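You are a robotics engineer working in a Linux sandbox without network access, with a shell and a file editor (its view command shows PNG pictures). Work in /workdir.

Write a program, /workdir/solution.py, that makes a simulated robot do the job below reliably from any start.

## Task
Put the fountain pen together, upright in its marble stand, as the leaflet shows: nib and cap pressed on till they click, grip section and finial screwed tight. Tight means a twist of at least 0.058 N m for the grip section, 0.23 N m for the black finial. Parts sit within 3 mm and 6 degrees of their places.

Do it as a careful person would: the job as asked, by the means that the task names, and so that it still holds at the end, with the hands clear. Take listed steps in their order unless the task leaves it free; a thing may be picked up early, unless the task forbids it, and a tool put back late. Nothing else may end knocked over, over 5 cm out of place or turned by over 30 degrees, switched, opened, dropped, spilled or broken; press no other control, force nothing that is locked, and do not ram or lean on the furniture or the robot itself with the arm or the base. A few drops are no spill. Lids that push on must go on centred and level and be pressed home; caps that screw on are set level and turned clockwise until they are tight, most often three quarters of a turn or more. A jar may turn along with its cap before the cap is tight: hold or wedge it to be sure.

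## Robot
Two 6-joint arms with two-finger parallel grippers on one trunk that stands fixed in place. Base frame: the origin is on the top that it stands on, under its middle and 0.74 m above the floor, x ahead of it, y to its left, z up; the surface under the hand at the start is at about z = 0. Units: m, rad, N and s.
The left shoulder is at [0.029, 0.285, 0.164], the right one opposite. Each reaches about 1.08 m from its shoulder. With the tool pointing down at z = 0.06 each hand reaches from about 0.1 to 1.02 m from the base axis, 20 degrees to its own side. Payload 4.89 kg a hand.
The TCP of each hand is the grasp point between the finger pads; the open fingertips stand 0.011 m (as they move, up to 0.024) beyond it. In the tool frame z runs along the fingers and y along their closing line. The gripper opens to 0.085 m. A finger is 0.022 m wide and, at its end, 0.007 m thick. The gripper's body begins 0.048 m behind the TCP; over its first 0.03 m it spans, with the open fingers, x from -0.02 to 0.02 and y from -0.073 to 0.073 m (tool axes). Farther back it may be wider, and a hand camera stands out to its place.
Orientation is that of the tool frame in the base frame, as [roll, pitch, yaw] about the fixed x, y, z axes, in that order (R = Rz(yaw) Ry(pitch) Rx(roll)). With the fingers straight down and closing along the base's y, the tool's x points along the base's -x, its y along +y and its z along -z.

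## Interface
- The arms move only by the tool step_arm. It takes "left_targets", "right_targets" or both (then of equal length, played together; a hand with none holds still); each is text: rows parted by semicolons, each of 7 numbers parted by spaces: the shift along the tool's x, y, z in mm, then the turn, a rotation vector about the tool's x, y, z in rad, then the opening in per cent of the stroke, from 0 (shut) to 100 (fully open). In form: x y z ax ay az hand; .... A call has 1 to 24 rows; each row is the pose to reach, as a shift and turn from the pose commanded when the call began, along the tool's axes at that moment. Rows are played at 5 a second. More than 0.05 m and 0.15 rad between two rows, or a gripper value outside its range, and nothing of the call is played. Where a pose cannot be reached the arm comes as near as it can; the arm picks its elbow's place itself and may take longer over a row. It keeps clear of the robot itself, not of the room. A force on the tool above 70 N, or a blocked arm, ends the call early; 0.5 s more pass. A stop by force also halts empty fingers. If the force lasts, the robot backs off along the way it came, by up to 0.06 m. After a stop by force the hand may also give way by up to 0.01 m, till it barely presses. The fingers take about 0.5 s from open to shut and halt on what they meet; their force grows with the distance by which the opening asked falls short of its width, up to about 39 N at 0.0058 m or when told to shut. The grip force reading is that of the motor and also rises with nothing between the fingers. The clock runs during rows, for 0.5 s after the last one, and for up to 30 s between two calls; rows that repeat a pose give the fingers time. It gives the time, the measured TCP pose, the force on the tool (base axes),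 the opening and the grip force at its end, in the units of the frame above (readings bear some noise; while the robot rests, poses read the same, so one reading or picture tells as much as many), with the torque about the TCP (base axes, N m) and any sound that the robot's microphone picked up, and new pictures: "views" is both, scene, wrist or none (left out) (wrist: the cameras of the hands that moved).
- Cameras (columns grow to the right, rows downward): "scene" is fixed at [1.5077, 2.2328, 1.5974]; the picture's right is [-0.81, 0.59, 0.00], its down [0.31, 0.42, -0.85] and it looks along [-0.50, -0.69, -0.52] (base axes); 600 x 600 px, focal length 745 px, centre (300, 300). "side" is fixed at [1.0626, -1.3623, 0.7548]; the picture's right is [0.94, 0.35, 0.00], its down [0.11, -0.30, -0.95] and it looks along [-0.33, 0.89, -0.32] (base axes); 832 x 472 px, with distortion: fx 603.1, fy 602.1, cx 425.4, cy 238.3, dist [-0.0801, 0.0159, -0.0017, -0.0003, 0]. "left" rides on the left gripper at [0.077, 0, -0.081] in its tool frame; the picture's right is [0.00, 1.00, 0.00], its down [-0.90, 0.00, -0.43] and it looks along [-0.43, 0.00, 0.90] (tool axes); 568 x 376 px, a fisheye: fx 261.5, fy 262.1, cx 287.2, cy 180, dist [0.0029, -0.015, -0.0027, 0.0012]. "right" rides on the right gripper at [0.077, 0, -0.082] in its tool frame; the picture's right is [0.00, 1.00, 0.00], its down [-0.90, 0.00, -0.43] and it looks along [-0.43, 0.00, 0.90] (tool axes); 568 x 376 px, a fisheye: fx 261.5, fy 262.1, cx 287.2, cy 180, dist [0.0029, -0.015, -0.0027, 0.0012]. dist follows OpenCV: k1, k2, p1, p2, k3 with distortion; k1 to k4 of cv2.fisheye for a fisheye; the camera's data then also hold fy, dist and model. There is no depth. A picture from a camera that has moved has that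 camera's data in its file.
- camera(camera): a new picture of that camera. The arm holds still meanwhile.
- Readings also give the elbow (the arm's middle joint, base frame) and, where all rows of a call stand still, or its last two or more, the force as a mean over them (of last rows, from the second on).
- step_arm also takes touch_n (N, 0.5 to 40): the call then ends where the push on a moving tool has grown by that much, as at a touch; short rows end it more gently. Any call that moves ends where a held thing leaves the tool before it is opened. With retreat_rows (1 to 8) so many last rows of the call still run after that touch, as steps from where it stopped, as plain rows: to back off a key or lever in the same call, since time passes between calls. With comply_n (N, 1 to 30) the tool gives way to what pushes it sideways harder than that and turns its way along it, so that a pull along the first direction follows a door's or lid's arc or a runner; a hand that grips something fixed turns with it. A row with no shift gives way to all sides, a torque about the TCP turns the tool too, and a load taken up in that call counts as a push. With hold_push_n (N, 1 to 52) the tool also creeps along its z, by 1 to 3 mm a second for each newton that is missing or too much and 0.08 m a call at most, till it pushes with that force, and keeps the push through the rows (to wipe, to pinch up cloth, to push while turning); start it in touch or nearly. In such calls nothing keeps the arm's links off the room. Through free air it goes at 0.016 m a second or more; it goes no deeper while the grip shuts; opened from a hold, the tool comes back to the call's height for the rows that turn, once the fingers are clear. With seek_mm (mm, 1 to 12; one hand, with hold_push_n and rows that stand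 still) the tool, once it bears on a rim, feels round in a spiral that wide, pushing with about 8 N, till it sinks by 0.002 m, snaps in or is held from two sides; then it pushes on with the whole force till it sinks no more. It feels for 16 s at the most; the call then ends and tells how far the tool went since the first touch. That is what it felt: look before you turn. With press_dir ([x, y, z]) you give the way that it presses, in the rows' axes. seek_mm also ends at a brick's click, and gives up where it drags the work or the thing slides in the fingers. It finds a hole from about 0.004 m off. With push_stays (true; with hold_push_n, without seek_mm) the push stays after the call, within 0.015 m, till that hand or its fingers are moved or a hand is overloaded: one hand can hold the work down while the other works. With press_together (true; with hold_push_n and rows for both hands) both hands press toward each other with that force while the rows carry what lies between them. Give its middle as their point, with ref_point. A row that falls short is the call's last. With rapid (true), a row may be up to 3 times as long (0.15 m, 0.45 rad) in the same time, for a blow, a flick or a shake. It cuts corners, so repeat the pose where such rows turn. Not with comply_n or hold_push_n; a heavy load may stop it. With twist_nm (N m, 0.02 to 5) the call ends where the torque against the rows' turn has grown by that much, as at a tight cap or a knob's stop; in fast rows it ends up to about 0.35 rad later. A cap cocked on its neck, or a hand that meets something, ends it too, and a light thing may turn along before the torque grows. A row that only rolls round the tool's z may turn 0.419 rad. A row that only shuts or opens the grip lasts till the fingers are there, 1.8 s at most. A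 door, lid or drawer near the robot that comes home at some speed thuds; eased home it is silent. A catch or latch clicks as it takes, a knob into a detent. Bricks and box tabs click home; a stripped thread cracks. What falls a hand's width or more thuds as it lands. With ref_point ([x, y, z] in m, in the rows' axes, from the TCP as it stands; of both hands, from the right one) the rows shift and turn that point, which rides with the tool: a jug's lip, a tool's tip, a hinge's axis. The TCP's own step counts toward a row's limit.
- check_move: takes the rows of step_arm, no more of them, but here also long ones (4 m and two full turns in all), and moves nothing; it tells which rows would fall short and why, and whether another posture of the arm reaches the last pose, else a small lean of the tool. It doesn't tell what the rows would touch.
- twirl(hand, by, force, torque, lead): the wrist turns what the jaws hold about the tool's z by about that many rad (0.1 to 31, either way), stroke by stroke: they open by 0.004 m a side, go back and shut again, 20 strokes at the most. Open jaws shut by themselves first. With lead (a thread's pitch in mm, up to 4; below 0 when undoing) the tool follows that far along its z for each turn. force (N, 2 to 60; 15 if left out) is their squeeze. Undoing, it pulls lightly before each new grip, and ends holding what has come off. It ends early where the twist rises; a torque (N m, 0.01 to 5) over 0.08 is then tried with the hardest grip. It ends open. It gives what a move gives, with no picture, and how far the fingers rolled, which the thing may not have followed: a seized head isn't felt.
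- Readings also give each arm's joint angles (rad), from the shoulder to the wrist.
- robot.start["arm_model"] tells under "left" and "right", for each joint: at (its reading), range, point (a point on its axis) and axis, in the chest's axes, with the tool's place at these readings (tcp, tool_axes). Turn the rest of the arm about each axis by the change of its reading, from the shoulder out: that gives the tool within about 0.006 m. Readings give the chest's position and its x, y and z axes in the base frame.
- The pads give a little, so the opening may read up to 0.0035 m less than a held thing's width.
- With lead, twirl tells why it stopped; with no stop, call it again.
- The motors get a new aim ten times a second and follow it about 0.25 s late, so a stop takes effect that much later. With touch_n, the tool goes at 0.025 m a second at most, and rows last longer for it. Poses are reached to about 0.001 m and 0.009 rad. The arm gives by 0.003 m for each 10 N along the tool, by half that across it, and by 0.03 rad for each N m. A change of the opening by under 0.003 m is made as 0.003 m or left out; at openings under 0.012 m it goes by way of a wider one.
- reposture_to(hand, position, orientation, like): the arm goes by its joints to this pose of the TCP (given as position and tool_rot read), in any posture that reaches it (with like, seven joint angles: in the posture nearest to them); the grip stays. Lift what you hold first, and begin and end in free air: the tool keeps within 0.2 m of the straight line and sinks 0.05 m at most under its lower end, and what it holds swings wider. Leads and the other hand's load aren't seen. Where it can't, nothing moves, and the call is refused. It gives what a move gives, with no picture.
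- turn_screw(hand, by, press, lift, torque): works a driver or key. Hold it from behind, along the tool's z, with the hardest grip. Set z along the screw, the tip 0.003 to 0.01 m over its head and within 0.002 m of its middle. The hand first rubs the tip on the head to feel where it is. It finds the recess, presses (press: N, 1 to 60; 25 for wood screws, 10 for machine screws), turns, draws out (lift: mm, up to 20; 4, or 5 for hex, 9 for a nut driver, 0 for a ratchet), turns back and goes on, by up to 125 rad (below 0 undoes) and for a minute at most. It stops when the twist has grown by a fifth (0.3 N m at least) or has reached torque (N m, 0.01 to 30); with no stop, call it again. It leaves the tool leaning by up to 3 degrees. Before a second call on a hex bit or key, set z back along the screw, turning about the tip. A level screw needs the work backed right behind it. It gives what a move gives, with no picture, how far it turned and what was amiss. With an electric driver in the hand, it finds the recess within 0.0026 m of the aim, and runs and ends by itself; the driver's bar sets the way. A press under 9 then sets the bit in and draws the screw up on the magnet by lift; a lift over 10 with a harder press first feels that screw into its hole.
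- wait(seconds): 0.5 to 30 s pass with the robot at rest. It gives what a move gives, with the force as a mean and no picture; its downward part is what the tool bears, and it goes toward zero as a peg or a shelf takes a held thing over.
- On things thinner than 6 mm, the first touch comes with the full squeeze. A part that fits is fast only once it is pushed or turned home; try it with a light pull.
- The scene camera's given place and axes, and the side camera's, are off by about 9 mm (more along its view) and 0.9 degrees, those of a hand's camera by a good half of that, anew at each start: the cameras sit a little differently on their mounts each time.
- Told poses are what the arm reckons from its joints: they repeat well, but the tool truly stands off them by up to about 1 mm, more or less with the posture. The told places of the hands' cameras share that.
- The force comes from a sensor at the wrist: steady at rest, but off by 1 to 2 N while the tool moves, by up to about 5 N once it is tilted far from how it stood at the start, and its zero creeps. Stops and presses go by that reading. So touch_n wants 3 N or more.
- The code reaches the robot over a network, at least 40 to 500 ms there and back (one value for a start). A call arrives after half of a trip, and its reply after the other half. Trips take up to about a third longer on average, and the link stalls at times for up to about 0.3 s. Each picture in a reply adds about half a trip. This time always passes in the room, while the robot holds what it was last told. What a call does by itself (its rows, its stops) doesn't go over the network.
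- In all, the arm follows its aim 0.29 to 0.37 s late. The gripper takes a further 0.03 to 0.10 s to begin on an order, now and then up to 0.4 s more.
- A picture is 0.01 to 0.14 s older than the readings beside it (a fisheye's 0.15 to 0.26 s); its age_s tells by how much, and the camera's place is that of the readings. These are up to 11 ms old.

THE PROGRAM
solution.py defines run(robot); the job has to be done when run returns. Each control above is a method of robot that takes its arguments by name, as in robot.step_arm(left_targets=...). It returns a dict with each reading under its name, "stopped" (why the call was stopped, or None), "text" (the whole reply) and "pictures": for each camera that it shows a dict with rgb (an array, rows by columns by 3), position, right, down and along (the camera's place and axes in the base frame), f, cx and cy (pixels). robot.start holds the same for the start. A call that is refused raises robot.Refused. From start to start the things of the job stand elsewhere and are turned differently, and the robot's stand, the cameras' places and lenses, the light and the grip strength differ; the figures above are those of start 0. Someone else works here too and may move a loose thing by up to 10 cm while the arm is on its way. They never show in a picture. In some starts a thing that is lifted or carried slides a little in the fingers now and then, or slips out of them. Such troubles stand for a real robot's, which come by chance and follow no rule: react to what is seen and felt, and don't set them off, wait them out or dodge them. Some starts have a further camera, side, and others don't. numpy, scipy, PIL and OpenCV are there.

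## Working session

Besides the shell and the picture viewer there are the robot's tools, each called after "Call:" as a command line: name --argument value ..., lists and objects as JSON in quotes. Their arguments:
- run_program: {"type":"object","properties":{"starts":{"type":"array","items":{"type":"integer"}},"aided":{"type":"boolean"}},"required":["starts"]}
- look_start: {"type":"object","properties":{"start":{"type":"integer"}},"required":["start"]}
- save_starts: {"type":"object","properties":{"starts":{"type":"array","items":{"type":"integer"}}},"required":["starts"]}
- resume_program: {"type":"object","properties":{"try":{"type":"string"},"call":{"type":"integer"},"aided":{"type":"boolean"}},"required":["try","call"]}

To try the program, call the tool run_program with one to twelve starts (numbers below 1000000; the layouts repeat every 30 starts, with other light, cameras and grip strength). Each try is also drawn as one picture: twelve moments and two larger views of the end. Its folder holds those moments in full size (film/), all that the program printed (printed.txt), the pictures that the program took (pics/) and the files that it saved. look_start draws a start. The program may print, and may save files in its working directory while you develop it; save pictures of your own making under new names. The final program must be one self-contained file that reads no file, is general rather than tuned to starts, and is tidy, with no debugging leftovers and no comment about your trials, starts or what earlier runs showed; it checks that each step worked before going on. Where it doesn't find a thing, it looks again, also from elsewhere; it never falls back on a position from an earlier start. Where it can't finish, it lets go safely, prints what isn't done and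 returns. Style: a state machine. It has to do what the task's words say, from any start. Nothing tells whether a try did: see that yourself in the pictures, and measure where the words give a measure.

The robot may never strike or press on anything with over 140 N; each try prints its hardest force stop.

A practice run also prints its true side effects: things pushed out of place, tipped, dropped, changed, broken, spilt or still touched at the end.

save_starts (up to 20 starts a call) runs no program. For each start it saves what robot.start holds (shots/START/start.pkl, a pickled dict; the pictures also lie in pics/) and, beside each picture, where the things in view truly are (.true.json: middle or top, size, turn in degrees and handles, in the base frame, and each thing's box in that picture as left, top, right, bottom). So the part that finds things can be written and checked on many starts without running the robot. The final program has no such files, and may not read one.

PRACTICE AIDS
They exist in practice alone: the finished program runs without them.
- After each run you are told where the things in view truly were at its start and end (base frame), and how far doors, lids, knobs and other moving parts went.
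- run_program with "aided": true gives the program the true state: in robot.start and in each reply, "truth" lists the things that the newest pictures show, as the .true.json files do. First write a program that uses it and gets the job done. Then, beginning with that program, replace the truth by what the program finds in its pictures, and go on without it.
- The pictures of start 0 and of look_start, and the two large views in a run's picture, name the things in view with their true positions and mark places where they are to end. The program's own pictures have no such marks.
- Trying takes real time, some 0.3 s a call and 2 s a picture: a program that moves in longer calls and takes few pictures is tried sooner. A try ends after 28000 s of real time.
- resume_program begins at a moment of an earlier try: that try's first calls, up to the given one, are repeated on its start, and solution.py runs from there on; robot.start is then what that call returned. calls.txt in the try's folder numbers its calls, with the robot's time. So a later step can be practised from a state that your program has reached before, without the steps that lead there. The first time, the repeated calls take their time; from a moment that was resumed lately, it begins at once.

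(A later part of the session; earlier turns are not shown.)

```bash
cd /workdir && ls -la . src dev && wc -l src/*.py
```

```text
.:
total 80
drwxr-xr-x  9 agent agent  4096 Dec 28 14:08 .
drwxr-xr-x 22 root  root   4096 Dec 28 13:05 ..
drwxr-xr-x  3 agent agent  4096 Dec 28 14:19 dev
drwxr-xr-x  2 agent agent  4096 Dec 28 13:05 pics
drwxr-xr-x 15 agent agent  4096 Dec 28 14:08 runs
drwxr-xr-x 32 agent agent  4096 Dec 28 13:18 shots
-rw-r--r--  1 agent agent  1167 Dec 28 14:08 solution.py
drwxr-xr-x  2 agent agent  4096 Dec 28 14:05 src
drwxr-xr-x  3 agent agent  4096 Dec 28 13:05 start0
drwxr-xr-x  2 agent agent  4096 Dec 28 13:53 tmp
-rw-r--r--  1 agent agent 33295 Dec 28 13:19 truth.txt

dev:
total 172
drwxr-xr-x 3 agent agent  4096 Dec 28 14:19 .
drwxr-xr-x 9 agent agent  4096 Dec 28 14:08 ..
drwxr-xr-x 2 agent agent  4096 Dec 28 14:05 __pycache__
-rw-r--r-- 1 agent agent  3133 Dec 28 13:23 base.py
-rw-r--r-- 1 agent agent   262 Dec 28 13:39 build.py
-rw-r--r-- 1 agent agent   986 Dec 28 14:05 c1.py
-rw-r--r-- 1 agent agent   352 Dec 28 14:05 c10.py
-rw-r--r-- 1 agent agent  1516 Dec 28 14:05 c11.py
-rw-r--r-- 1 agent agent  1068 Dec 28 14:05 c12.py
-rw-r--r-- 1 agent agent   635 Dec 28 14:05 c13.py
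-rw-r--r-- 1 agent agent  2054 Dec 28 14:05 c2.py
-rw-r--r-- 1 agent agent  1049 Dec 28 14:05 c3.py
-rw-r--r-- 1 agent agent  1587 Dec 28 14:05 c4.py
-rw-r--r-- 1 agent agent   369 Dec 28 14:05 c5.py
-rw-r--r-- 1 agent agent  1365 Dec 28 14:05 c6.py
-rw-r--r-- 1 agent agent   654 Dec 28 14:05 c7.py
-rw-r--r-- 1 agent agent  1308 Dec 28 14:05 c8.py
-rw-r--r-- 1 agent agent  1485 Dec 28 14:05 c9.py
-rw-r--r-- 1 agent agent   353 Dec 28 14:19 drv.py
-rw-r--r-- 1 agent agent   821 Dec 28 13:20 e1.py
-rw-r--r-- 1 agent agent  1354 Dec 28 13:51 f1.py
-rw-r--r-- 1 agent agent  2517 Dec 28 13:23 kin.py
-rw-r--r-- 1 agent agent 53325 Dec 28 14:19 lib.py
-rw-r--r-- 1 agent agent   974 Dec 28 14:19 off.py
-rw-r--r-- 1 agent agent   616 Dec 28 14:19 t1.py
-rw-r--r-- 1 agent agent   506 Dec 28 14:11 t2.py
-rw-r--r-- 1 agent agent   887 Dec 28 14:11 t3.py
-rw-r--r-- 1 agent agent  5572 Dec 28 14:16 vdev.py
-rw-r--r-- 1 agent agent   953 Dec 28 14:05 view.py

src:
total 72
drwxr-xr-x 2 agent agent  4096 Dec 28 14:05 .
drwxr-xr-x 9 agent agent  4096 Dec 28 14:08 ..
-rw-r--r-- 1 agent agent  2258 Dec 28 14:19 s00_head.py
-rw-r--r-- 1 agent agent  6987 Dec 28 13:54 s10_shape.py
-rw-r--r-- 1 agent agent  5723 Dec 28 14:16 s20_things.py
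-rw-r--r-- 1 agent agent 11355 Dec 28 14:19 s30_view.py
-rw-r--r-- 1 agent agent  6894 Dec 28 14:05 s40_arm.py
-rw-r--r-- 1 agent agent  3087 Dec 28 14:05 s50_rig.py
-rw-r--r-- 1 agent agent  6427 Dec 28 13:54 s60_plan.py
-rw-r--r-- 1 agent agent 10594 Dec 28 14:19 s70_find.py
   92 src/s00_head.py
  129 src/s10_shape.py
   91 src/s20_things.py
  216 src/s30_view.py
  129 src/s40_arm.py
   77 src/s50_rig.py
  139 src/s60_plan.py
  205 src/s70_find.py
 1078 total
```

```bash
cd /workdir && cat src/s00_head.py src/s10_shape.py src/s20_things.py
```

```text
import functools
import itertools

import cv2
import numpy as np
from scipy.spatial.transform import Rotation

MM = 0.001
EX, EY, EZ = np.eye(3)
HANDS = ("left", "right")
OTHER = {"left": "right", "right": "left"}


# ---------------------------------------------------------------------------
# Poses, as 4 x 4 matrices
# ---------------------------------------------------------------------------

def unit(v):
    return v / np.linalg.norm(v, axis=-1, keepdims=True)


def rot(vector):
    return cv2.Rodrigues(np.array(vector, float))[0]


def rotvec(R):
    return Rotation.from_matrix(R[:3, :3]).as_rotvec()


def pose(p=(0, 0, 0), R=None):
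    T = np.eye(4)
    T[:3, 3] = p
    if R is not None:
        T[:3, :3] = R
    return T


def turn(axis, degrees):
    return pose(R=rot(np.asarray(axis) * np.radians(degrees)))


def nudge(six):
    """The pose of a shift and a rotation vector."""
    return pose(six[:3], rot(six[3:]))


def inv(T):
    return pose(-T[:3, :3].T @ T[:3, 3], T[:3, :3].T)


def apply(T, points):
    return np.asarray(points) @ T[:3, :3].T + T[:3, 3]


def shifted(T, by):
    return pose(by) @ T


def axes(z, x):
    """Axes with the given z, and with x as near as can be to the given one."""
    z = unit(np.asarray(z, float))
    y = unit(np.cross(z, x))
    return np.column_stack([np.cross(y, z), y, z])


def heading(degrees):
    return np.array([np.cos(np.radians(degrees)), np.sin(np.radians(degrees)), 0.0])


def angle(a, b):
    return np.degrees(np.arctan2(np.linalg.norm(np.cross(a, b)), a @ b))


def aimed(azimuth, lean, spin=0.0):
    """Tool leaning from straight down toward an azimuth; at spin 0 its camera trails."""
    down = pose(R=np.diag([-1.0, 1.0, -1.0]))
    return turn(EZ, azimuth) @ turn(EY, -lean) @ down @ turn(EZ, spin)


def grid(*ranges):
    """All combinations of some values, one to a row."""
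    return np.stack(np.meshgrid(*ranges, indexing="ij"), -1).reshape(-1, len(ranges))


def about(point, six):
    """A shift, and a turn about a point."""
    return pose(point) @ nudge(six) @ pose(-np.asarray(point))


def blend(A, B, t):
    """The pose a share t of the way from A to B."""
    return pose(A[:3, 3] + t * (B[:3, 3] - A[:3, 3]), A[:3, :3] @ rot(t * rotvec(inv(A) @ B)))


# ---------------------------------------------------------------------------
# Shapes: turned profiles and boxes, each face with its material
# ---------------------------------------------------------------------------

VOID, MAT, GOLD, TEAL, BLACK, WOOD, BLUE, WHITE, PAD, DIM = range(10)
# Colours relative to the mat's.  Nothing is assumed about VOID; DIM faces give no edges.
COLOURS = np.array([[1, 1, 1], [1, 1, 1], [1.4, 1.0, 0.2], [0.15, 0.85, 0.7], [0.2, 0.18, 0.18],
                    [1.5, 1.05, 0.62], [0.2, 0.2, 0.7], [1.7, 1.5, 1.3], [0.2, 0.17, 0.15], [1, 1, 1]])
BOX_EDGES = [(axis, np.roll([0, a, b], axis)) for axis in range(3) for a in (-1, 1) for b in (-1, 1)]


class Shape:
    """profile: (radius, height, material up to the next point) about z.
    boxes: (x0, x1, y0, y1, z0, z1, material).  All in millimetres.
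    extras: further (shape, pose) pairs; these poses may also squash."""

    def __init__(self, profile=(), boxes=(), extras=()):
        profile = np.array(profile, float).reshape(-1, 3)
        boxes = np.array(boxes, float).reshape(-1, 7)
        self.rz = profile[:, :2] * MM
        self.ring_material = profile[:-1, 2].astype(int)
        self.low = np.minimum(boxes[:, 0:6:2], boxes[:, 1:6:2]) * MM
        self.high = np.maximum(boxes[:, 0:6:2], boxes[:, 1:6:2]) * MM
        self.box_material = boxes[:, 6].astype(int)
        self.extras = [(shape, T, np.linalg.inv(T)) for shape, T in extras]
        r, z = self.rz.T
        corners = np.vstack([np.c_[r, r, z], np.c_[-r, -r, z], self.low, self.high]
                            + [apply(T, shape.bounds) for shape, T in extras])
        self.bounds = np.array([corners.min(0), corners.max(0)])
        self.middle = self.bounds.mean(0)
        self.reach = np.linalg.norm(self.bounds[1] - self.middle)

    def drums(self):
        """(middle height, radius, half height) of drums that cover what is turned."""
        drums = [((z0 + z1) / 2, max(r0, r1), (z1 - z0) / 2) for (r0, z0), (r1, z1) in zip(self.rz, self.rz[1:]) if z1 > z0]
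        return drums + [drum for shape, _, _ in self.extras for drum in shape.drums()]

    def boxes(self):
        return list(zip((self.low + self.high) / 2, (self.high - self.low) / 2))

    def balls(self):
        """Bare points on the shape, for when it is carried."""
        points = [(r * np.cos(phi), r * np.sin(phi), z + end * half) for z, r, half in self.drums()
                  for end in (-1, 1) for phi in np.arange(6) * np.pi / 3]
        points += [middle + half * [1, side, end] for middle, half in self.boxes() for side in (-1, 1) for end in (-1, 0)]
        return np.c_[points, np.zeros(len(points))]

    def cast(self, eye, rays):
        """Distance to the first face that each ray meets, and that face's material."""
        hits, materials = [], []
        if len(self.rz):
            r0, z0 = self.rz[:-1].T
            dr, dz = np.diff(self.rz, axis=0).T
            k = dz * r0 + dr * (eye[2] - z0)
            up = rays[:, 2:]
            a = dz ** 2 * (rays[:, :2] ** 2).sum(1, keepdims=True) - dr ** 2 * up ** 2
            b = dz ** 2 * (rays[:, :2] @ eye[:2])[:, None] - dr * up * k
            c = dz ** 2 * (eye[:2] @ eye[:2]) - k ** 2
            root = np.sqrt(np.maximum(b * b - a * c, 0))
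            length = np.hypot(dr, dz)
            for sign in (-1, 1):
                t = (sign * root - b) / np.where(np.abs(a) < 1e-20, 1e-20, a)
                r = np.hypot(eye[0] + t * rays[:, :1], eye[1] + t * rays[:, 1:2]) - r0
                z = eye[2] + t * up - z0
                share = (r * dr + z * dz) / length ** 2
                on = (t > 0) & (share >= 0) & (share <= 1) & (np.abs(r * dz - z * dr) < 1e-6 * length)
                hits.append(np.where(on, t, np.inf))
                materials.append(self.ring_material)
        if len(self.low):
            step = np.where(np.abs(rays) < 1e-12, 1e-12, rays)[:, None]
            t0, t1 = (self.low - eye) / step, (self.high - eye) / step
            enter, leave = np.minimum(t0, t1).max(2), np.maximum(t0, t1).min(2)
            hits.append(np.where((enter < leave) & (enter > 0), enter, np.inf))
            materials.append(self.box_material)
        hits = np.hstack(hits)
        depth, material = hits.min(1), np.concatenate(materials)[hits.argmin(1)]
        for shape, _, into in self.extras:
            t, m = shape.cast(apply(into, eye), rays @ into[:3, :3].T)
            depth, material = np.minimum(t, depth), np.where(t < depth, m, material)
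        return depth, material

    def outline(self, eye, gap):
        """Points about a gap apart on all rims, flanks and box edges, with their tangents."""
        points, tangents = [np.zeros((0, 3))], [np.zeros((0, 3))]

        def line(a, b):
            length = np.linalg.norm(b - a)
            n = min(int(length / gap + 0.5), 30)
            points.append(a + np.outer((np.arange(n) + 0.5) / max(n, 1), b - a))
            tangents.append(np.tile((b - a) / length, (n, 1)))

        for r, z in self.rz[self.rz[:, 0] > 0]:
            phi = np.linspace(0, 2 * np.pi, int(np.clip(2 * np.pi * r / gap, 8, 72)), endpoint=False)
            points.append(np.c_[r * np.cos(phi), r * np.sin(phi), np.full(len(phi), z)])
            tangents.append(np.c_[-np.sin(phi), np.cos(phi), 0 * phi])
        for (r0, z0), (r1, z1) in zip(self.rz[:-1], self.rz[1:]):
            if z1 <= z0:
                continue
            cosine = (r0 + (r1 - r0) / (z1 - z0) * (eye[2] - z0)) / (np.hypot(*eye[:2]) + 1e-9)
            for sign in (-1, 1) if abs(cosine) < 1 else ():
                side = heading(np.degrees(np.arctan2(eye[1], eye[0]) + sign * np.arccos(cosine)))
                line(r0 * side + z0 * EZ, r1 * side + z1 * EZ)
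        for low, high, material in zip(self.low, self.high, self.box_material):
            for axis, signs in BOX_EDGES if material != DIM else ():
                start = np.where(signs > 0, high, low)
                line(start, np.where(np.arange(3) == axis, high, start))
        for shape, T, into in self.extras:
            more, directions = shape.outline(apply(into, eye), gap)
            points.append(apply(T, more))
            tangents.append(directions @ T[:3, :3].T)
        return np.vstack(points), np.vstack(tangents)


def trace(bodies, eye, rays):
    """Depth, material and index of the (shape, pose) body that each ray meets first."""
    depth = np.full(len(rays), np.inf)
    material = np.full(len(rays), VOID)
    owner = np.full(len(rays), -1)
    for index, (shape, T) in enumerate(bodies):
        to_middle = apply(T, shape.middle) - eye
        near = np.flatnonzero(to_middle @ to_middle - (rays @ to_middle) ** 2 < shape.reach ** 2)
        if len(near):
            t, m = shape.cast(apply(inv(T), eye), rays[near] @ T[:3, :3])
            closer = t < depth[near]
            near = near[closer]
            depth[near], material[near], owner[near] = t[closer], m[closer], index
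    return depth, material, owner


# ---------------------------------------------------------------------------
# The things.  Parts have z along the pen, from their lower end.  The board's
# frame lies on the mat under the stand's socket, with x toward its front.
# ---------------------------------------------------------------------------

def turned(*steps, bore=0.0, floor=0.0):
    """A profile from (radius, top, material) steps; a bore goes down to a floor, or through."""
    profile, z = [(bore if floor == 0 else 0, 0, steps[0][2])], 0
    for r, top, material in steps:
        profile += [(r, z, material), (r, top, material)]
        z = top
    profile.append((bore, z, material))
    if bore:
        profile += [(bore, floor, material), (0, floor, material)] if floor else [(bore, 0, material)]
    return [point for point, following in zip(profile, profile[1:] + [()]) if point[:2] != following[:2]]


def peg(x, y, *steps):
    return Shape(turned(*[(r, top, WOOD) for r, top in steps])), pose([x * MM, y * MM, 0])


def squashed(profile, scale, offset, shear=0.0):
    """A turned profile, flattened along x and set off the axis."""
    T = pose([offset * MM, 0, 0])
    T[0, 0], T[0, 2] = scale, shear
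    return Shape(profile), T


MAT_TOP = 0.009
SHEET = Shape(boxes=[(-170, 190, -380, 380, -9, 0, MAT)])
MARBLE = Shape(boxes=[(-39.7, 39.7, -49.7, 49.7, 0, 22, WHITE)])
SOCKET = Shape([(12, 22, GOLD), (12, 52, GOLD), (8.5, 52, GOLD), (8.5, 24, GOLD), (0, 24, GOLD)])
PEGS = [peg(90, -120, (16, 25)), peg(90, -200, (11.6, 26)), peg(-10, -120, (8.5, 12), (5.5, 18)),
        peg(-10, -200, (11, 3), (3.5, 9)), peg(-10, 120, (6.9, 45), (2, 50)), peg(-10, 200, (6.9, 7), (2.5, 14)),
        peg(90, 120, (11, 3), (4.8, 15)), peg(90, 200, (13, 3), (6.7, 23))]
FIXTURES = PEGS + [(SOCKET, pose()), (MARBLE, pose())]
# What the arms keep clear of besides: the top, the mat, the leaflet and the counter (pose, half sizes, margin).
SURROUNDINGS = [(pose([0, 0, -0.05 - MAT_TOP]), (0.8, 1.2, 0.05), 0.0), (pose([0.01, 0, -0.05]), (0.18, 0.38, 0.05), 0.0),
                (pose([-0.168, 0, -MAT_TOP]) @ turn(EY, -30) @ pose([0, 0, 0.153]), (0.002, 0.21, 0.153), 0.002),
                (pose([-0.4, 0.93, 0.1]), (0.6, 0.3, 0.11), 0.015)]


class Part:
    """A part of the pen.  In millimetres: its width in the jaws, the zone of its length that the
    pads may bear on, how far down they may reach, and the height of its place over the mat."""

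    def __init__(self, name, shape, width, zone, lowest, seat, rests, holder=None, front=False, joint=None):
        self.name, self.shape, self.rests, self.front, self.joint = name, shape, rests, front, joint
        self.width, self.zone, self.lowest, self.seat = width * MM, np.array(zone) * MM, lowest * MM, seat * MM
        self.holder = None if holder is None else pose(np.array(holder) * MM)
        self.length = shape.bounds[1, 2]


def lying(radius, roll=0.0, rise=0.0):
    return pose([0, 0, radius * MM * np.cos(np.radians(rise))]) @ turn(EY, 90 - rise) @ turn(EZ, roll)


def inverted(length):
    return pose([0, 0, length * MM]) @ turn(EY, 180)


BARREL = Part("barrel", Shape(turned((7.8, 65, TEAL), (6.2, 79, GOLD), bore=4.6, floor=6)),
              width=15.6, zone=(35, 64), lowest=42, seat=24, rests=[lying(7.8), pose()], holder=(90, -120, 4))
CARTRIDGE = Part("ink cartridge", Shape(turned((3.4, 66, BLUE), (3.4, 68, WHITE), (2.2, 73, WHITE))),
                 width=6.8, zone=(40, 68), lowest=56, seat=30, rests=[lying(3.4)], holder=(90, -200, 4))
BAND = Part("gold band", Shape(turned((9.7, 6, GOLD), bore=6.7)),
            width=19.4, zone=(0, 6), lowest=1, seat=89, rests=[pose(), lying(9.7)], holder=(-10, -120, 12))
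GRIP = Part("grip section", Shape([(0, 0, BLACK), (7.45, 0, BLACK), (7.4, 8, BLACK), (6.95, 15, BLACK), (6.5, 22, BLACK),
                                   (7.4, 26.7, BLACK), (7.1, 28, BLACK), (0, 28, BLACK)]),
            width=14.8, zone=(2, 16), lowest=3, seat=95, rests=[lying(7.4), pose(), inverted(28)], joint="screw")
NIB = Part("gold nib", Shape([(0, 0, BLACK), (2.2, 0, BLACK), (2.8, 1, BLACK), (2.8, 9, BLACK), (4.9, 9, BLACK),
                              (4.9, 17.8, BLACK), (0, 17.8, BLACK)],
                             extras=[squashed([(3.55, 17.8, GOLD), (4.3, 26.7, GOLD), (2, 33, GOLD), (0.3, 39, GOLD),
                                               (0, 39, GOLD)], 0.58, 2.8, -0.06),
                                     squashed([(2.8, 17.8, BLACK), (1.2, 32, BLACK), (0, 32, BLACK)], 0.8, -0.5)]),
           width=9.8, zone=(9, 17.8), lowest=10.5, seat=114, rests=[lying(4.8, roll) for roll in (0, 90, 180, 270)],
           front=True, joint="click")
CAP = Part("cap", Shape([(0, 0, TEAL)] + turned((9.5, 64.5, TEAL), (2.9, 76, GOLD))[1:]),
           width=19, zone=(30, 64), lowest=38, seat=95, rests=[lying(9.5), pose()], joint="click")
CLIP = Part("pocket clip", Shape(turned((9.6, 4.7, GOLD), bore=3.8),
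                                 boxes=[(9, 12.8, -2.4, 2.4, 1, 3.8, GOLD), (11.8, 12.9, -2.4, 2.4, -35, 1, GOLD),
                                        (10.9, 13, -2.5, 2.5, -40, -35, GOLD)]),
            width=19.2, zone=(0, 4.7), lowest=0.7, seat=160, front=True,
            rests=[lying(9.6, 51), lying(9.6, -51), lying(9.6, 115, 17), lying(9.6, -115, 17), lying(9.6, 180, 27),
                   inverted(4.7)])
FINIAL = Part("black finial", Shape([(0, 0, BLACK), (8.9, 0, BLACK), (8.9, 10.5, BLACK), (7.8, 13.4, BLACK),
                                     (5.4, 16.2, BLACK), (2.5, 17.7, BLACK), (0, 18, BLACK)]),
              width=17.8, zone=(0, 10.5), lowest=2, seat=165, rests=[pose(), lying(8.9), inverted(18)], joint="screw")
PARTS = [BARREL, CARTRIDGE, BAND, GRIP, NIB, CAP, CLIP, FINIAL]
```

```bash
cd /workdir && cat src/s30_view.py src/s40_arm.py src/s50_rig.py
```

```text
# ---------------------------------------------------------------------------
# Pictures of the hand cameras, and fitting shapes to their edges
# ---------------------------------------------------------------------------

def ramp(value, zero, one):
    return np.clip((value - zero) / (one - zero), 0, 1)


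def likeness(image):
    """For each material, how much each pixel of a balanced picture looks like it."""
    r, g, b = cv2.GaussianBlur(image, (0, 0), 0.7).transpose(2, 0, 1) + 0.05
    light = (r + g + b) / 3
    maps = np.zeros((len(COLOURS), *light.shape), np.float32)
    maps[MAT] = ramp(np.abs(np.log(r / b)), 0.3, 0.15) * ramp(light, 0.45, 0.65) * ramp(light, 1.35, 1.15)
    maps[GOLD] = ramp(b / g, 0.62, 0.42) * ramp(r / g, 0.85, 1.0)
    maps[WOOD] = ramp(r / b, 1.3, 1.7)
    maps[TEAL] = ramp(r / g, 0.78, 0.55) * ramp(b / g, 1.3, 1.1)
    maps[BLACK] = ramp(np.maximum(np.maximum(r, g), b), 0.68, 0.42) * (1 - maps[TEAL])
    maps[BLUE] = ramp(b / g, 1.2, 1.5)
    maps[WHITE] = ramp(light, 1.15, 1.35) * ramp(b / r, 0.55, 0.7)
    return maps


class View:
    """One picture, with its lens, the camera's pose and how the hands stood."""

    def __init__(self, picture, hand, tools, widths):
        self.hand, self.tools, self.widths = hand, tools, widths
        self.rgb = np.asarray(picture["rgb"], np.float32)
        self.focal = np.array([picture["f"], picture.get("fy", picture["f"])])
        self.centre = np.array([picture["cx"], picture["cy"]])
        self.dist = np.asarray(picture["dist"], float)
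        self.T = pose(picture["position"], axes(picture["along"], picture["right"]))
        self.image = self.maps = self.broad = None
        self.size = np.array(self.rgb.shape[1::-1])

    def bend(self, theta):
        s = theta * theta
        k = self.dist
        return theta * (1 + s * (k[0] + s * (k[1] + s * (k[2] + s * k[3]))))

    def pixel(self, local):
        r = np.hypot(local[..., 0], local[..., 1]) + 1e-12
        return self.centre + self.focal * local[..., :2] * (self.bend(np.arctan2(r, local[..., 2])) / r)[..., None]

    def project(self, points):
        return self.pixel(apply(inv(self.T), points))

    def rays(self, pixels):
        xy = (pixels - self.centre) / self.focal
        r = np.hypot(xy[..., 0], xy[..., 1]) + 1e-12
        table = np.linspace(0, 1.4, 400)
        theta = np.interp(r, self.bend(table), table)
        local = np.concatenate([xy * (np.sin(theta) / r)[..., None], np.cos(theta)[..., None]], -1)
        return local @ self.T[:3, :3].T

    def shows(self, pixels, border=4):
        """Which pixels lie inside the picture and its image circle."""
        inside = ((pixels > border) & (pixels < self.size - 1 - border)).all(-1)
        return inside & (np.linalg.norm(pixels - self.centre, axis=-1) < 0.49 * self.size[0] - border)

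    def balance(self, points, grey=None):
        """Scale the colours so that the mat, on which most of some points lie, reads (1, 1, 1).

        grey is the mat's colour in this camera's last picture; the new one is given back."""
        pixels = self.project(points)
        column, row = pixels[self.shows(pixels)].astype(int).T
        rgb = cv2.blur(self.rgb, (3, 3))[row, column] + 1
        rgb = rgb[rgb[:, 1] > 45]
        chroma = np.log(rgb / rgb[:, 1:2])
        if grey is None:
            blueness = chroma[:, 2] - chroma[:, 0]
            like = blueness > np.percentile(blueness, 85) - 0.1 if len(rgb) else blueness > 0
        else:
            like = np.abs(chroma - np.log(grey / grey[1])).max(1) < 0.07
        if like.sum() > 40:
            grey = np.exp(np.median(chroma[like], axis=0)) * np.percentile(rgb[like, 1], 60)
        self.develop(np.full(3, 128.0) if grey is None else grey)
        return grey

    def develop(self, grey):
        self.image = (self.rgb / grey).astype(np.float32)
        self.maps = likeness(self.image)
        reach = 0.02 * self.focal[0] / max(self.T[2, 3], 0.1) / 4
        self.broad = np.array([cv2.GaussianBlur(cv2.resize(m, tuple(self.size // 4 + 1), interpolation=cv2.INTER_AREA),
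                                                (0, 0), reach) for m in self.maps])

    def hands(self):
        return [(hand_shape(self.widths[hand]), self.tools[hand]) for hand in HANDS]

    def open_pixels(self, bodies):
        """Which pixels are inside the picture and show none of some bodies."""
        coarse = np.dstack(np.meshgrid(np.arange(1.5, self.size[0], 4), np.arange(1.5, self.size[1], 4)))
        owner = trace(bodies, self.T[:3, 3], self.rays(coarse).reshape(-1, 3))[2].reshape(coarse.shape[:2])
        free = ((owner < 0) & self.shows(coarse)).astype(np.uint8)
        return cv2.erode(cv2.resize(free, tuple(self.size), interpolation=cv2.INTER_NEAREST), np.ones((3, 3))) > 0

    def sample(self, pixels):
        pixels = pixels.astype(np.float32)
        return cv2.remap(self.image, pixels[..., 0], pixels[..., 1], cv2.INTER_LINEAR,
                         borderMode=cv2.BORDER_REPLICATE)


def expected_edges(view, bodies, count):
    """The edges that the first so many bodies should show among all of them."""
    eye = view.T[:3, 3]
    owner, local, world, tangent = [], [], [], []
    for index, (shape, T) in enumerate(bodies[:count]):
        gap = 2.5 * max(np.linalg.norm(apply(T, shape.middle) - eye), 0.04) / view.focal[0]
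        points, tangents = shape.outline(apply(inv(T), eye), gap)
        owner.append(np.full(len(points), index))
        local.append(points)
        world.append(apply(T, points))
        tangent.append(tangents @ T[:3, :3].T)
    owner, local, world, tangent = (np.concatenate(a) for a in (owner, local, world, tangent))
    pixels = view.project(world)
    along = view.project(world + 1e-5 * tangent) - pixels
    normal = along[:, ::-1] * [1, -1] / (np.linalg.norm(along, axis=1, keepdims=True) + 1e-12)
    keep = view.shows(pixels)
    owner, local, world, pixels, normal = (a[keep] for a in (owner, local, world, pixels, normal))
    probes = pixels + np.array([-1.6, -0.08, 0.08, 1.6])[:, None, None] * normal
    depth, material, _ = (a.reshape(4, -1) for a in trace(bodies, eye, view.rays(probes).reshape(-1, 3)))
    in_front = np.abs(np.minimum(depth[1], depth[2]) - np.linalg.norm(world - eye, axis=1)) < 2.5 * MM
    contrast = np.abs(COLOURS[material[1]] - COLOURS[material[2]]).max(1) > 0.3
    contrast |= (material[1:3] == VOID).any(0) & (material[1] != material[2])
    keep = in_front & contrast & (material != DIM).all(0) & (material[0] == material[1]) & (material[2] == material[3])
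    flip = depth[1] > depth[2]
    normal = np.where(flip[:, None], -normal, normal)
    inner, outer = np.where(flip, material[[2, 1]], material[[1, 2]])
    return tuple(a[keep] for a in (owner, local, pixels, normal, inner, outer))


def seek_edges(view, pixels, normal, inner, outer, span):
    """How far along its normal each edge is really found, and how clearly (0: not at all)."""
    offsets = np.arange(-span - 2, span + 2.01, 0.5)
    across = pixels[:, None] + offsets[:, None] * normal[:, None]
    beside = 0.7 * (normal[:, ::-1] * [1, -1])[:, None]
    colours = (view.sample(across) + view.sample(across + beside) + view.sample(across - beside)) / 3
    a = COLOURS[inner]
    b = np.where((outer == VOID)[:, None], colours[:, -4:].mean(1), COLOURS[outer])
    spread = 0.03 * np.eye(3) + 0.1 * (a[:, :, None] * a[:, None] + b[:, :, None] * b[:, None])
    weights = np.linalg.solve(spread, (a - b)[..., None])[..., 0]
    contrast = (weights * (a - b)).sum(1)
    level = ((colours - b[:, None]) * weights[:, None]).sum(2) / (contrast[:, None] + 1e-6)
    fall = (level[:, :-4] + level[:, 1:-3] - level[:, 3:-1] - level[:, 4:]) / 2
    offsets = offsets[2:-2]
    before, here, after = fall[:, :-2], fall[:, 1:-1], fall[:, 2:]
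    merit = np.where((here >= before) & (here > after), here, 0) * np.exp(-0.5 * (offsets[1:-1] / (span + 1)) ** 2)
    rows, best = np.arange(len(pixels)), merit.argmax(1)
    before, here, after = before[rows, best], here[rows, best], after[rows, best]
    found = offsets[1:-1][best] + 0.25 * (before - after) / np.minimum(before - 2 * here + after, -1e-6)
    clear = (merit[rows, best] > 0.08) & (contrast > 1.0) & view.shows(pixels + found[:, None] * normal, 2)
    return np.where(clear, found, 0), np.where(clear, np.minimum(here / 0.3, 1), 0)


class Fit:
    """Fits parameters so that the edges of a model lie on those in some pictures.

    model(x) gives for each view the camera's pose, the bodies to fit and those that are only
    in the way or behind.  x starts at zero; sigma is how far each entry is likely to be off.
    """

    def __init__(self, views, model, sigma, spans=(6, 4, 2.5, 2, 2)):
        self.views, self.model = views, model
        sigma = np.asarray(sigma, float)
        self.x = np.zeros(len(sigma))
        for span in spans:
            self.match(span)
            base = self.residuals(self.x)
            J = np.column_stack([(self.residuals(self.x + 1e-3 * s * e) - base) / 1e-3
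                                 for s, e in zip(sigma, np.eye(len(sigma)))])
            step, error = np.zeros(len(sigma)), base
            for scale in np.geomspace(span, 0.2 * span, 6):
                w = self.weight / (1 + (error / scale) ** 2) ** 2
                H = J.T @ (w[:, None] * J) + np.eye(len(sigma))
                step = -np.linalg.solve(H, J.T @ (w * base) + self.x / sigma)
                error = base + J @ step
            self.x = self.x + step * sigma
        self.error = error
        self.spread = np.sqrt(np.diag(np.linalg.inv(H))) * sigma
        self.agrees = np.exp(-(error / 0.9) ** 2) * (self.weight > 0)

    def match(self, span):
        self.edges, weight = [], []
        for view, (camera, fitted, rest) in zip(self.views, self.model(self.x)):
            kept, view.T = view.T, camera
            owner, local, pixels, normal, inner, outer = expected_edges(view, fitted + rest, len(fitted))
            found = clear = np.zeros(0)
            if len(owner):
                found, clear = seek_edges(view, pixels, normal, inner, outer, span)
            view.T = kept
            self.edges.append((owner, local, pixels + found[:, None] * normal, normal))
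            weight.append(clear * np.where(outer == VOID, 0.5, 1.0))
        self.weight = np.concatenate(weight)
        self.owner = np.concatenate([edges[0] for edges in self.edges])
        self.seen_by = np.concatenate([np.full(len(e[0]), i) for i, e in enumerate(self.edges)])

    def residuals(self, x):
        out = []
        for view, (camera, fitted, _), (owner, local, target, normal) in zip(self.views, self.model(x), self.edges):
            T = (inv(camera) @ np.array([T for _, T in fitted]))[owner]
            pixels = view.pixel((T[:, :3, :3] @ local[..., None])[..., 0] + T[:, :3, 3])
            out.append(((pixels - target) * normal).sum(1))
        return np.concatenate(out)

    def support(self, body=None, view=None):
        """The share of the expected edges that were found in place, and their number."""
        chosen = np.ones(len(self.owner), bool)
        if body is not None:
            chosen &= self.owner == body
        if view is not None:
            chosen &= self.seen_by == view
        found = self.agrees[chosen].sum()
        return found / max(chosen.sum(), 1), found


# ---------------------------------------------------------------------------
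# The arms: joints, and room to move in
# ---------------------------------------------------------------------------

class Arm:
    """Joint model of an arm in its usual posture: elbow up, wrist not flipped."""

    UPPER, FORE, SHOULDER, SIDE, WRIST, TOOL = 0.425, 0.392, 0.138, 0.134, 0.1, 0.242

    def __init__(self, start, hand):
        model = start["arm_model"][hand]
        self.mirror = np.array([1.0, 1.0 if hand == "right" else -1.0, 1.0])
        self.base = (np.array(model["point"][0]) + start["chest position"]) * self.mirror
        self.low, self.high = np.delete(np.array(model["range"]), 2, axis=0).T + [[0.06], [-0.06]]
        self.low[2], self.low[4], self.high[4] = 0.3, 0.3, np.pi - 0.3

    def forward(self, q):
        """The tool's pose, and the line through the middles of the links."""
        out, side = heading(np.degrees(q[0])), heading(np.degrees(q[0]) + 90)
        elbow = self.base + self.UPPER * (np.sin(q[1]) * out + np.cos(q[1]) * EZ)
        wrist = elbow + self.FORE * (np.sin(q[1] + q[2]) * out + np.cos(q[1] + q[2]) * EZ)
        dip = q[1] + q[2] - q[3]
        link = np.cos(dip) * out - np.sin(dip) * EZ
        centre = wrist + self.SIDE * side + self.WRIST * link
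        z = np.cos(q[4]) * side - np.sin(q[4]) * (np.sin(dip) * out + np.cos(dip) * EZ)
        x = -np.cos(q[5]) * link - np.sin(q[5]) * np.cross(z, link)
        chain = np.array([self.base + self.SHOULDER * side, elbow + self.SHOULDER * side, elbow, wrist,
                          wrist + self.SIDE * side, wrist + self.SIDE * side - 0.02 * link, centre,
                          centre - 0.02 * z, centre + 0.13 * z])
        return pose((centre + self.TOOL * z) * self.mirror, axes(z * self.mirror, x * self.mirror)), chain * self.mirror

    def joints(self, T, strict=True):
        """Joint angles for a pose of the tool, or None; strictly, only inside their ranges."""
        x, z = T[:3, 0] * self.mirror, T[:3, 2] * self.mirror
        centre = T[:3, 3] * self.mirror - self.TOOL * z - self.base
        radius = np.hypot(*centre[:2])
        if radius < self.SIDE + 0.05:
            return None
        pan = np.arctan2(centre[1], centre[0]) - np.arcsin(self.SIDE / radius)
        out, side = heading(np.degrees(pan)), heading(np.degrees(pan) + 90)
        dip = np.arctan2(-z @ out, -z[2])
        link = np.cos(dip) * out - np.sin(dip) * EZ
        wrist = centre - self.WRIST * link
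        ahead, up = wrist @ out, wrist[2]
        cosine = (ahead ** 2 + up ** 2 - self.UPPER ** 2 - self.FORE ** 2) / (2 * self.UPPER * self.FORE)
        if abs(cosine) > 1:
            return None
        elbow = np.arccos(cosine)
        lift = np.arctan2(ahead, up) - np.arctan2(self.FORE * np.sin(elbow), self.UPPER + self.FORE * cosine)
        q = np.array([pan, lift, elbow, (lift + elbow - dip + 1.33) % (2 * np.pi) - 1.33,
                      np.arccos(np.clip(z @ side, -1, 1)), np.arctan2(-x @ np.cross(z, link), -x @ link)])
        return q if not strict or ((q > self.low) & (q < self.high)).all() else None


LINKS = [(0.054, 22), (0.064, 4), (0.046, 12), (0.048, 5), (0.048, 1), (0.046, 4), (0.046, 1), (0.046, 6)]
FOREARM = slice(28, 41)


def link_balls(chain):
    """Balls (x, y, z, radius) that cover an arm down to its gripper."""
    return np.vstack([np.c_[a + np.outer(np.arange(n + 1) / n, b - a), np.full(n + 1, radius)]
                      for a, b, (radius, n) in zip(chain, chain[1:], LINKS)])


def finger_tip(width):
    """How far beyond the TCP the fingers end at an opening."""
    return -0.033 + np.sqrt(0.05715 ** 2 - (width / 2 - 0.005) ** 2)


def hand_balls(width):
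    """Balls that cover a gripper at an opening, in the tool's frame; its pads are bare points."""
    w, tip = width / 2 / MM, finger_tip(width) / MM
    knuckle = np.array([w + 29, tip - 46])
    elbow = np.array([63 + 0.05 * w, -58 - 0.52 * w])
    finger = [(x, w + y, tip - z, 0) for x in (-11, -5.5, 0, 5.5, 11) for y in (0, 7.5) for z in (0, 5, 11, 18, 27, 37)]
    finger += [(x, w + 10, tip - z, 4.5) for x in (-4, 4) for z in (9, 16, 23, 30)]
    finger += [(x, w + y, tip - 45, 8) for x in (-12, 0, 12) for y in (10, 24)]
    finger += [(x, *(knuckle + t * (elbow - knuckle)), 8) for x in (-10, 10) for t in (0.25, 0.5, 0.75, 1)]
    finger += [(x, (w + 10) * (1 - t) + 14 * t, (tip - 45) * (1 - t) - 70 * t, 9) for x in (-12, 12) for t in (0.33, 0.66)]
    finger += [(0, 22, -70, 24), (0, 45, -72, 16)]
    body = [(0, 0, -100, 40), (-48, 0, -92, 21), (-48, 0, -112, 21), (52, 0, -104, 10), (66, 0, -98, 10), (83, 0, -92, 22)]
    finger = np.array(finger)
    return np.vstack([finger, finger * [1, -1, 1, 1], body]) * MM


@functools.lru_cache(maxsize=64)
def hand_shape(width):
    """A gripper as the cameras see it: only the inner faces of its pads give edges."""
    w, tip = width / 2 / MM, finger_tip(width) / MM
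    finger = [(-10.3, 10.3, w, w + 1.3, tip - 37.5, tip, PAD), (-10.31, 10.31, w + 1.3, w + 7.5, tip - 37.5, tip + 0.01, DIM),
              (-9, 9, w + 6, w + 17, tip - 42, tip - 2, DIM), (-22, 22, w - 1, w + 39, tip - 55, tip - 39, DIM),
              (-20, 20, 0, 75, -90, tip - 50, DIM)]
    mirrored = [(x0, x1, -y0, -y1, *rest) for x0, x1, y0, y1, *rest in finger]
    return Shape(boxes=finger + mirrored + [(-42, 42, -42, 42, -290, -50, DIM), (-70, 100, -20, 20, -125, -95, DIM)])


def placed(T, balls):
    return np.c_[apply(T, balls[:, :3]), balls[:, 3]]


class Solids:
    """Boxes (pose, half sizes) and drums (pose, radius, half height), each with a margin to keep."""

    def __init__(self, boxes=(), drums=()):
        items = [(T, half, margin) for T, half, margin in boxes]
        items += [(T, (r, r, half), margin) for T, r, half, margin in drums]
        frames = np.array([inv(T) for T, _, _ in items])
        self.R, self.p = frames[:, :3, :3].transpose(0, 2, 1), frames[:, None, :3, 3]
        self.half = np.array([half for _, half, _ in items])[:, None]
        self.margin = np.array([margin for _, _, margin in items])[:, None]
        self.boxes = len(boxes)

    def room(self, balls):
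        """The least distance of any ball from any solid, less the solid's margin."""
        d = np.abs(balls[:, :3] @ self.R + self.p)
        d[self.boxes:, :, 0] = np.hypot(d[self.boxes:, :, 0], d[self.boxes:, :, 1])
        d[self.boxes:, :, 1] = -1.0
        d -= self.half
        outside = np.maximum(d, 0)
        distance = np.sqrt(np.einsum("ijk,ijk->ij", outside, outside)) + np.minimum(d.max(2), 0)
        return (distance - self.margin - balls[:, 3]).min()


def room_between(a, b):
    """The least distance between two sets of balls."""
    square = (a[:, :3] ** 2).sum(1)[:, None] + (b[:, :3] ** 2).sum(1) - 2 * a[:, :3] @ b[:, :3].T
    return (np.sqrt(np.maximum(square, 0)) - a[:, 3:] - b[:, 3]).min()


# ---------------------------------------------------------------------------
# The robot: readings, rows and pictures
# ---------------------------------------------------------------------------

STROKE = 0.085
MOUNT = pose([0.077, 0, -0.081], axes([-0.4307, 0, 0.9025], EY))


class Trouble(Exception):
    """A step did not work."""


class Rig:
    def __init__(self, robot):
        self.robot = robot
        self.read = dict(robot.start)
        self.arms = {hand: Arm(robot.start, hand) for hand in HANDS}
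        self.offset = {hand: np.zeros(3) for hand in HANDS}
        self.mount = {hand: MOUNT for hand in HANDS}
        self.grey = {hand: None for hand in HANDS}
        self.opening = {hand: min(self.width(hand), STROKE) for hand in HANDS}

    def call(self, name, **arguments):
        try:
            reply = getattr(self.robot, name)(**arguments)
        except self.robot.Refused as refusal:
            raise Trouble(f"{name} was refused: {refusal}") from None
        self.read.update(reply)
        return reply

    def tool(self, hand):
        R = Rotation.from_euler("xyz", self.read[hand + "_tool_rot"]).as_matrix()
        return pose(self.offset[hand] + self.read[hand + "_position"], R)

    def width(self, hand):
        return self.read[hand + "_grip_width"]

    def force(self, hand):
        return np.array(self.read[hand + "_contact_force"])

    def torque(self, hand):
        return np.array(self.read[hand + "_wrist_torque"])

    def rows(self, hand, steps, **options):
        """Play rows, each a pose in the tool's present frame."""
        share = 100 * np.clip(self.opening[hand] / STROKE, 0, 1)
        text = ";".join("%.2f %.2f %.2f %.4f %.4f %.4f %.1f" % (*T[:3, 3] / MM, *rotvec(T), share) for T in steps)
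        return self.call("step_arm", **{hand + "_targets": text}, **options)

    def play(self, hand, poses, **options):
        """Follow poses, one to a row, until a call is stopped; gives the last reply."""
        for first in range(0, len(poses), 22):
            here = inv(self.tool(hand))
            reply = self.rows(hand, [here @ T for T in poses[first:first + 22]], **options)
            if reply["stopped"]:
                break
        return reply

    def slide(self, hand, goal, step=0.012, **options):
        """Go straight to a pose, by rows of a given length."""
        here = self.tool(hand)
        way = inv(here) @ goal
        count = int(max(np.linalg.norm(way[:3, 3]) / step, np.linalg.norm(rotvec(way)) / 0.1)) + 1
        return self.play(hand, [blend(here, goal, (i + 1) / count) for i in range(count)], **options)

    def jaws(self, hand, opening):
        self.opening[hand] = opening
        return self.rows(hand, [pose()] * 2)

    def look(self, hand, mat_points):
        picture = self.call("camera", camera=hand)["pictures"][hand]
        view = View(picture, hand, {h: self.tool(h) for h in HANDS}, {h: self.width(h) for h in HANDS})
        view.T = view.tools[hand] @ self.mount[hand]
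        self.grey[hand] = view.balance(mat_points, self.grey[hand])
        return view
```

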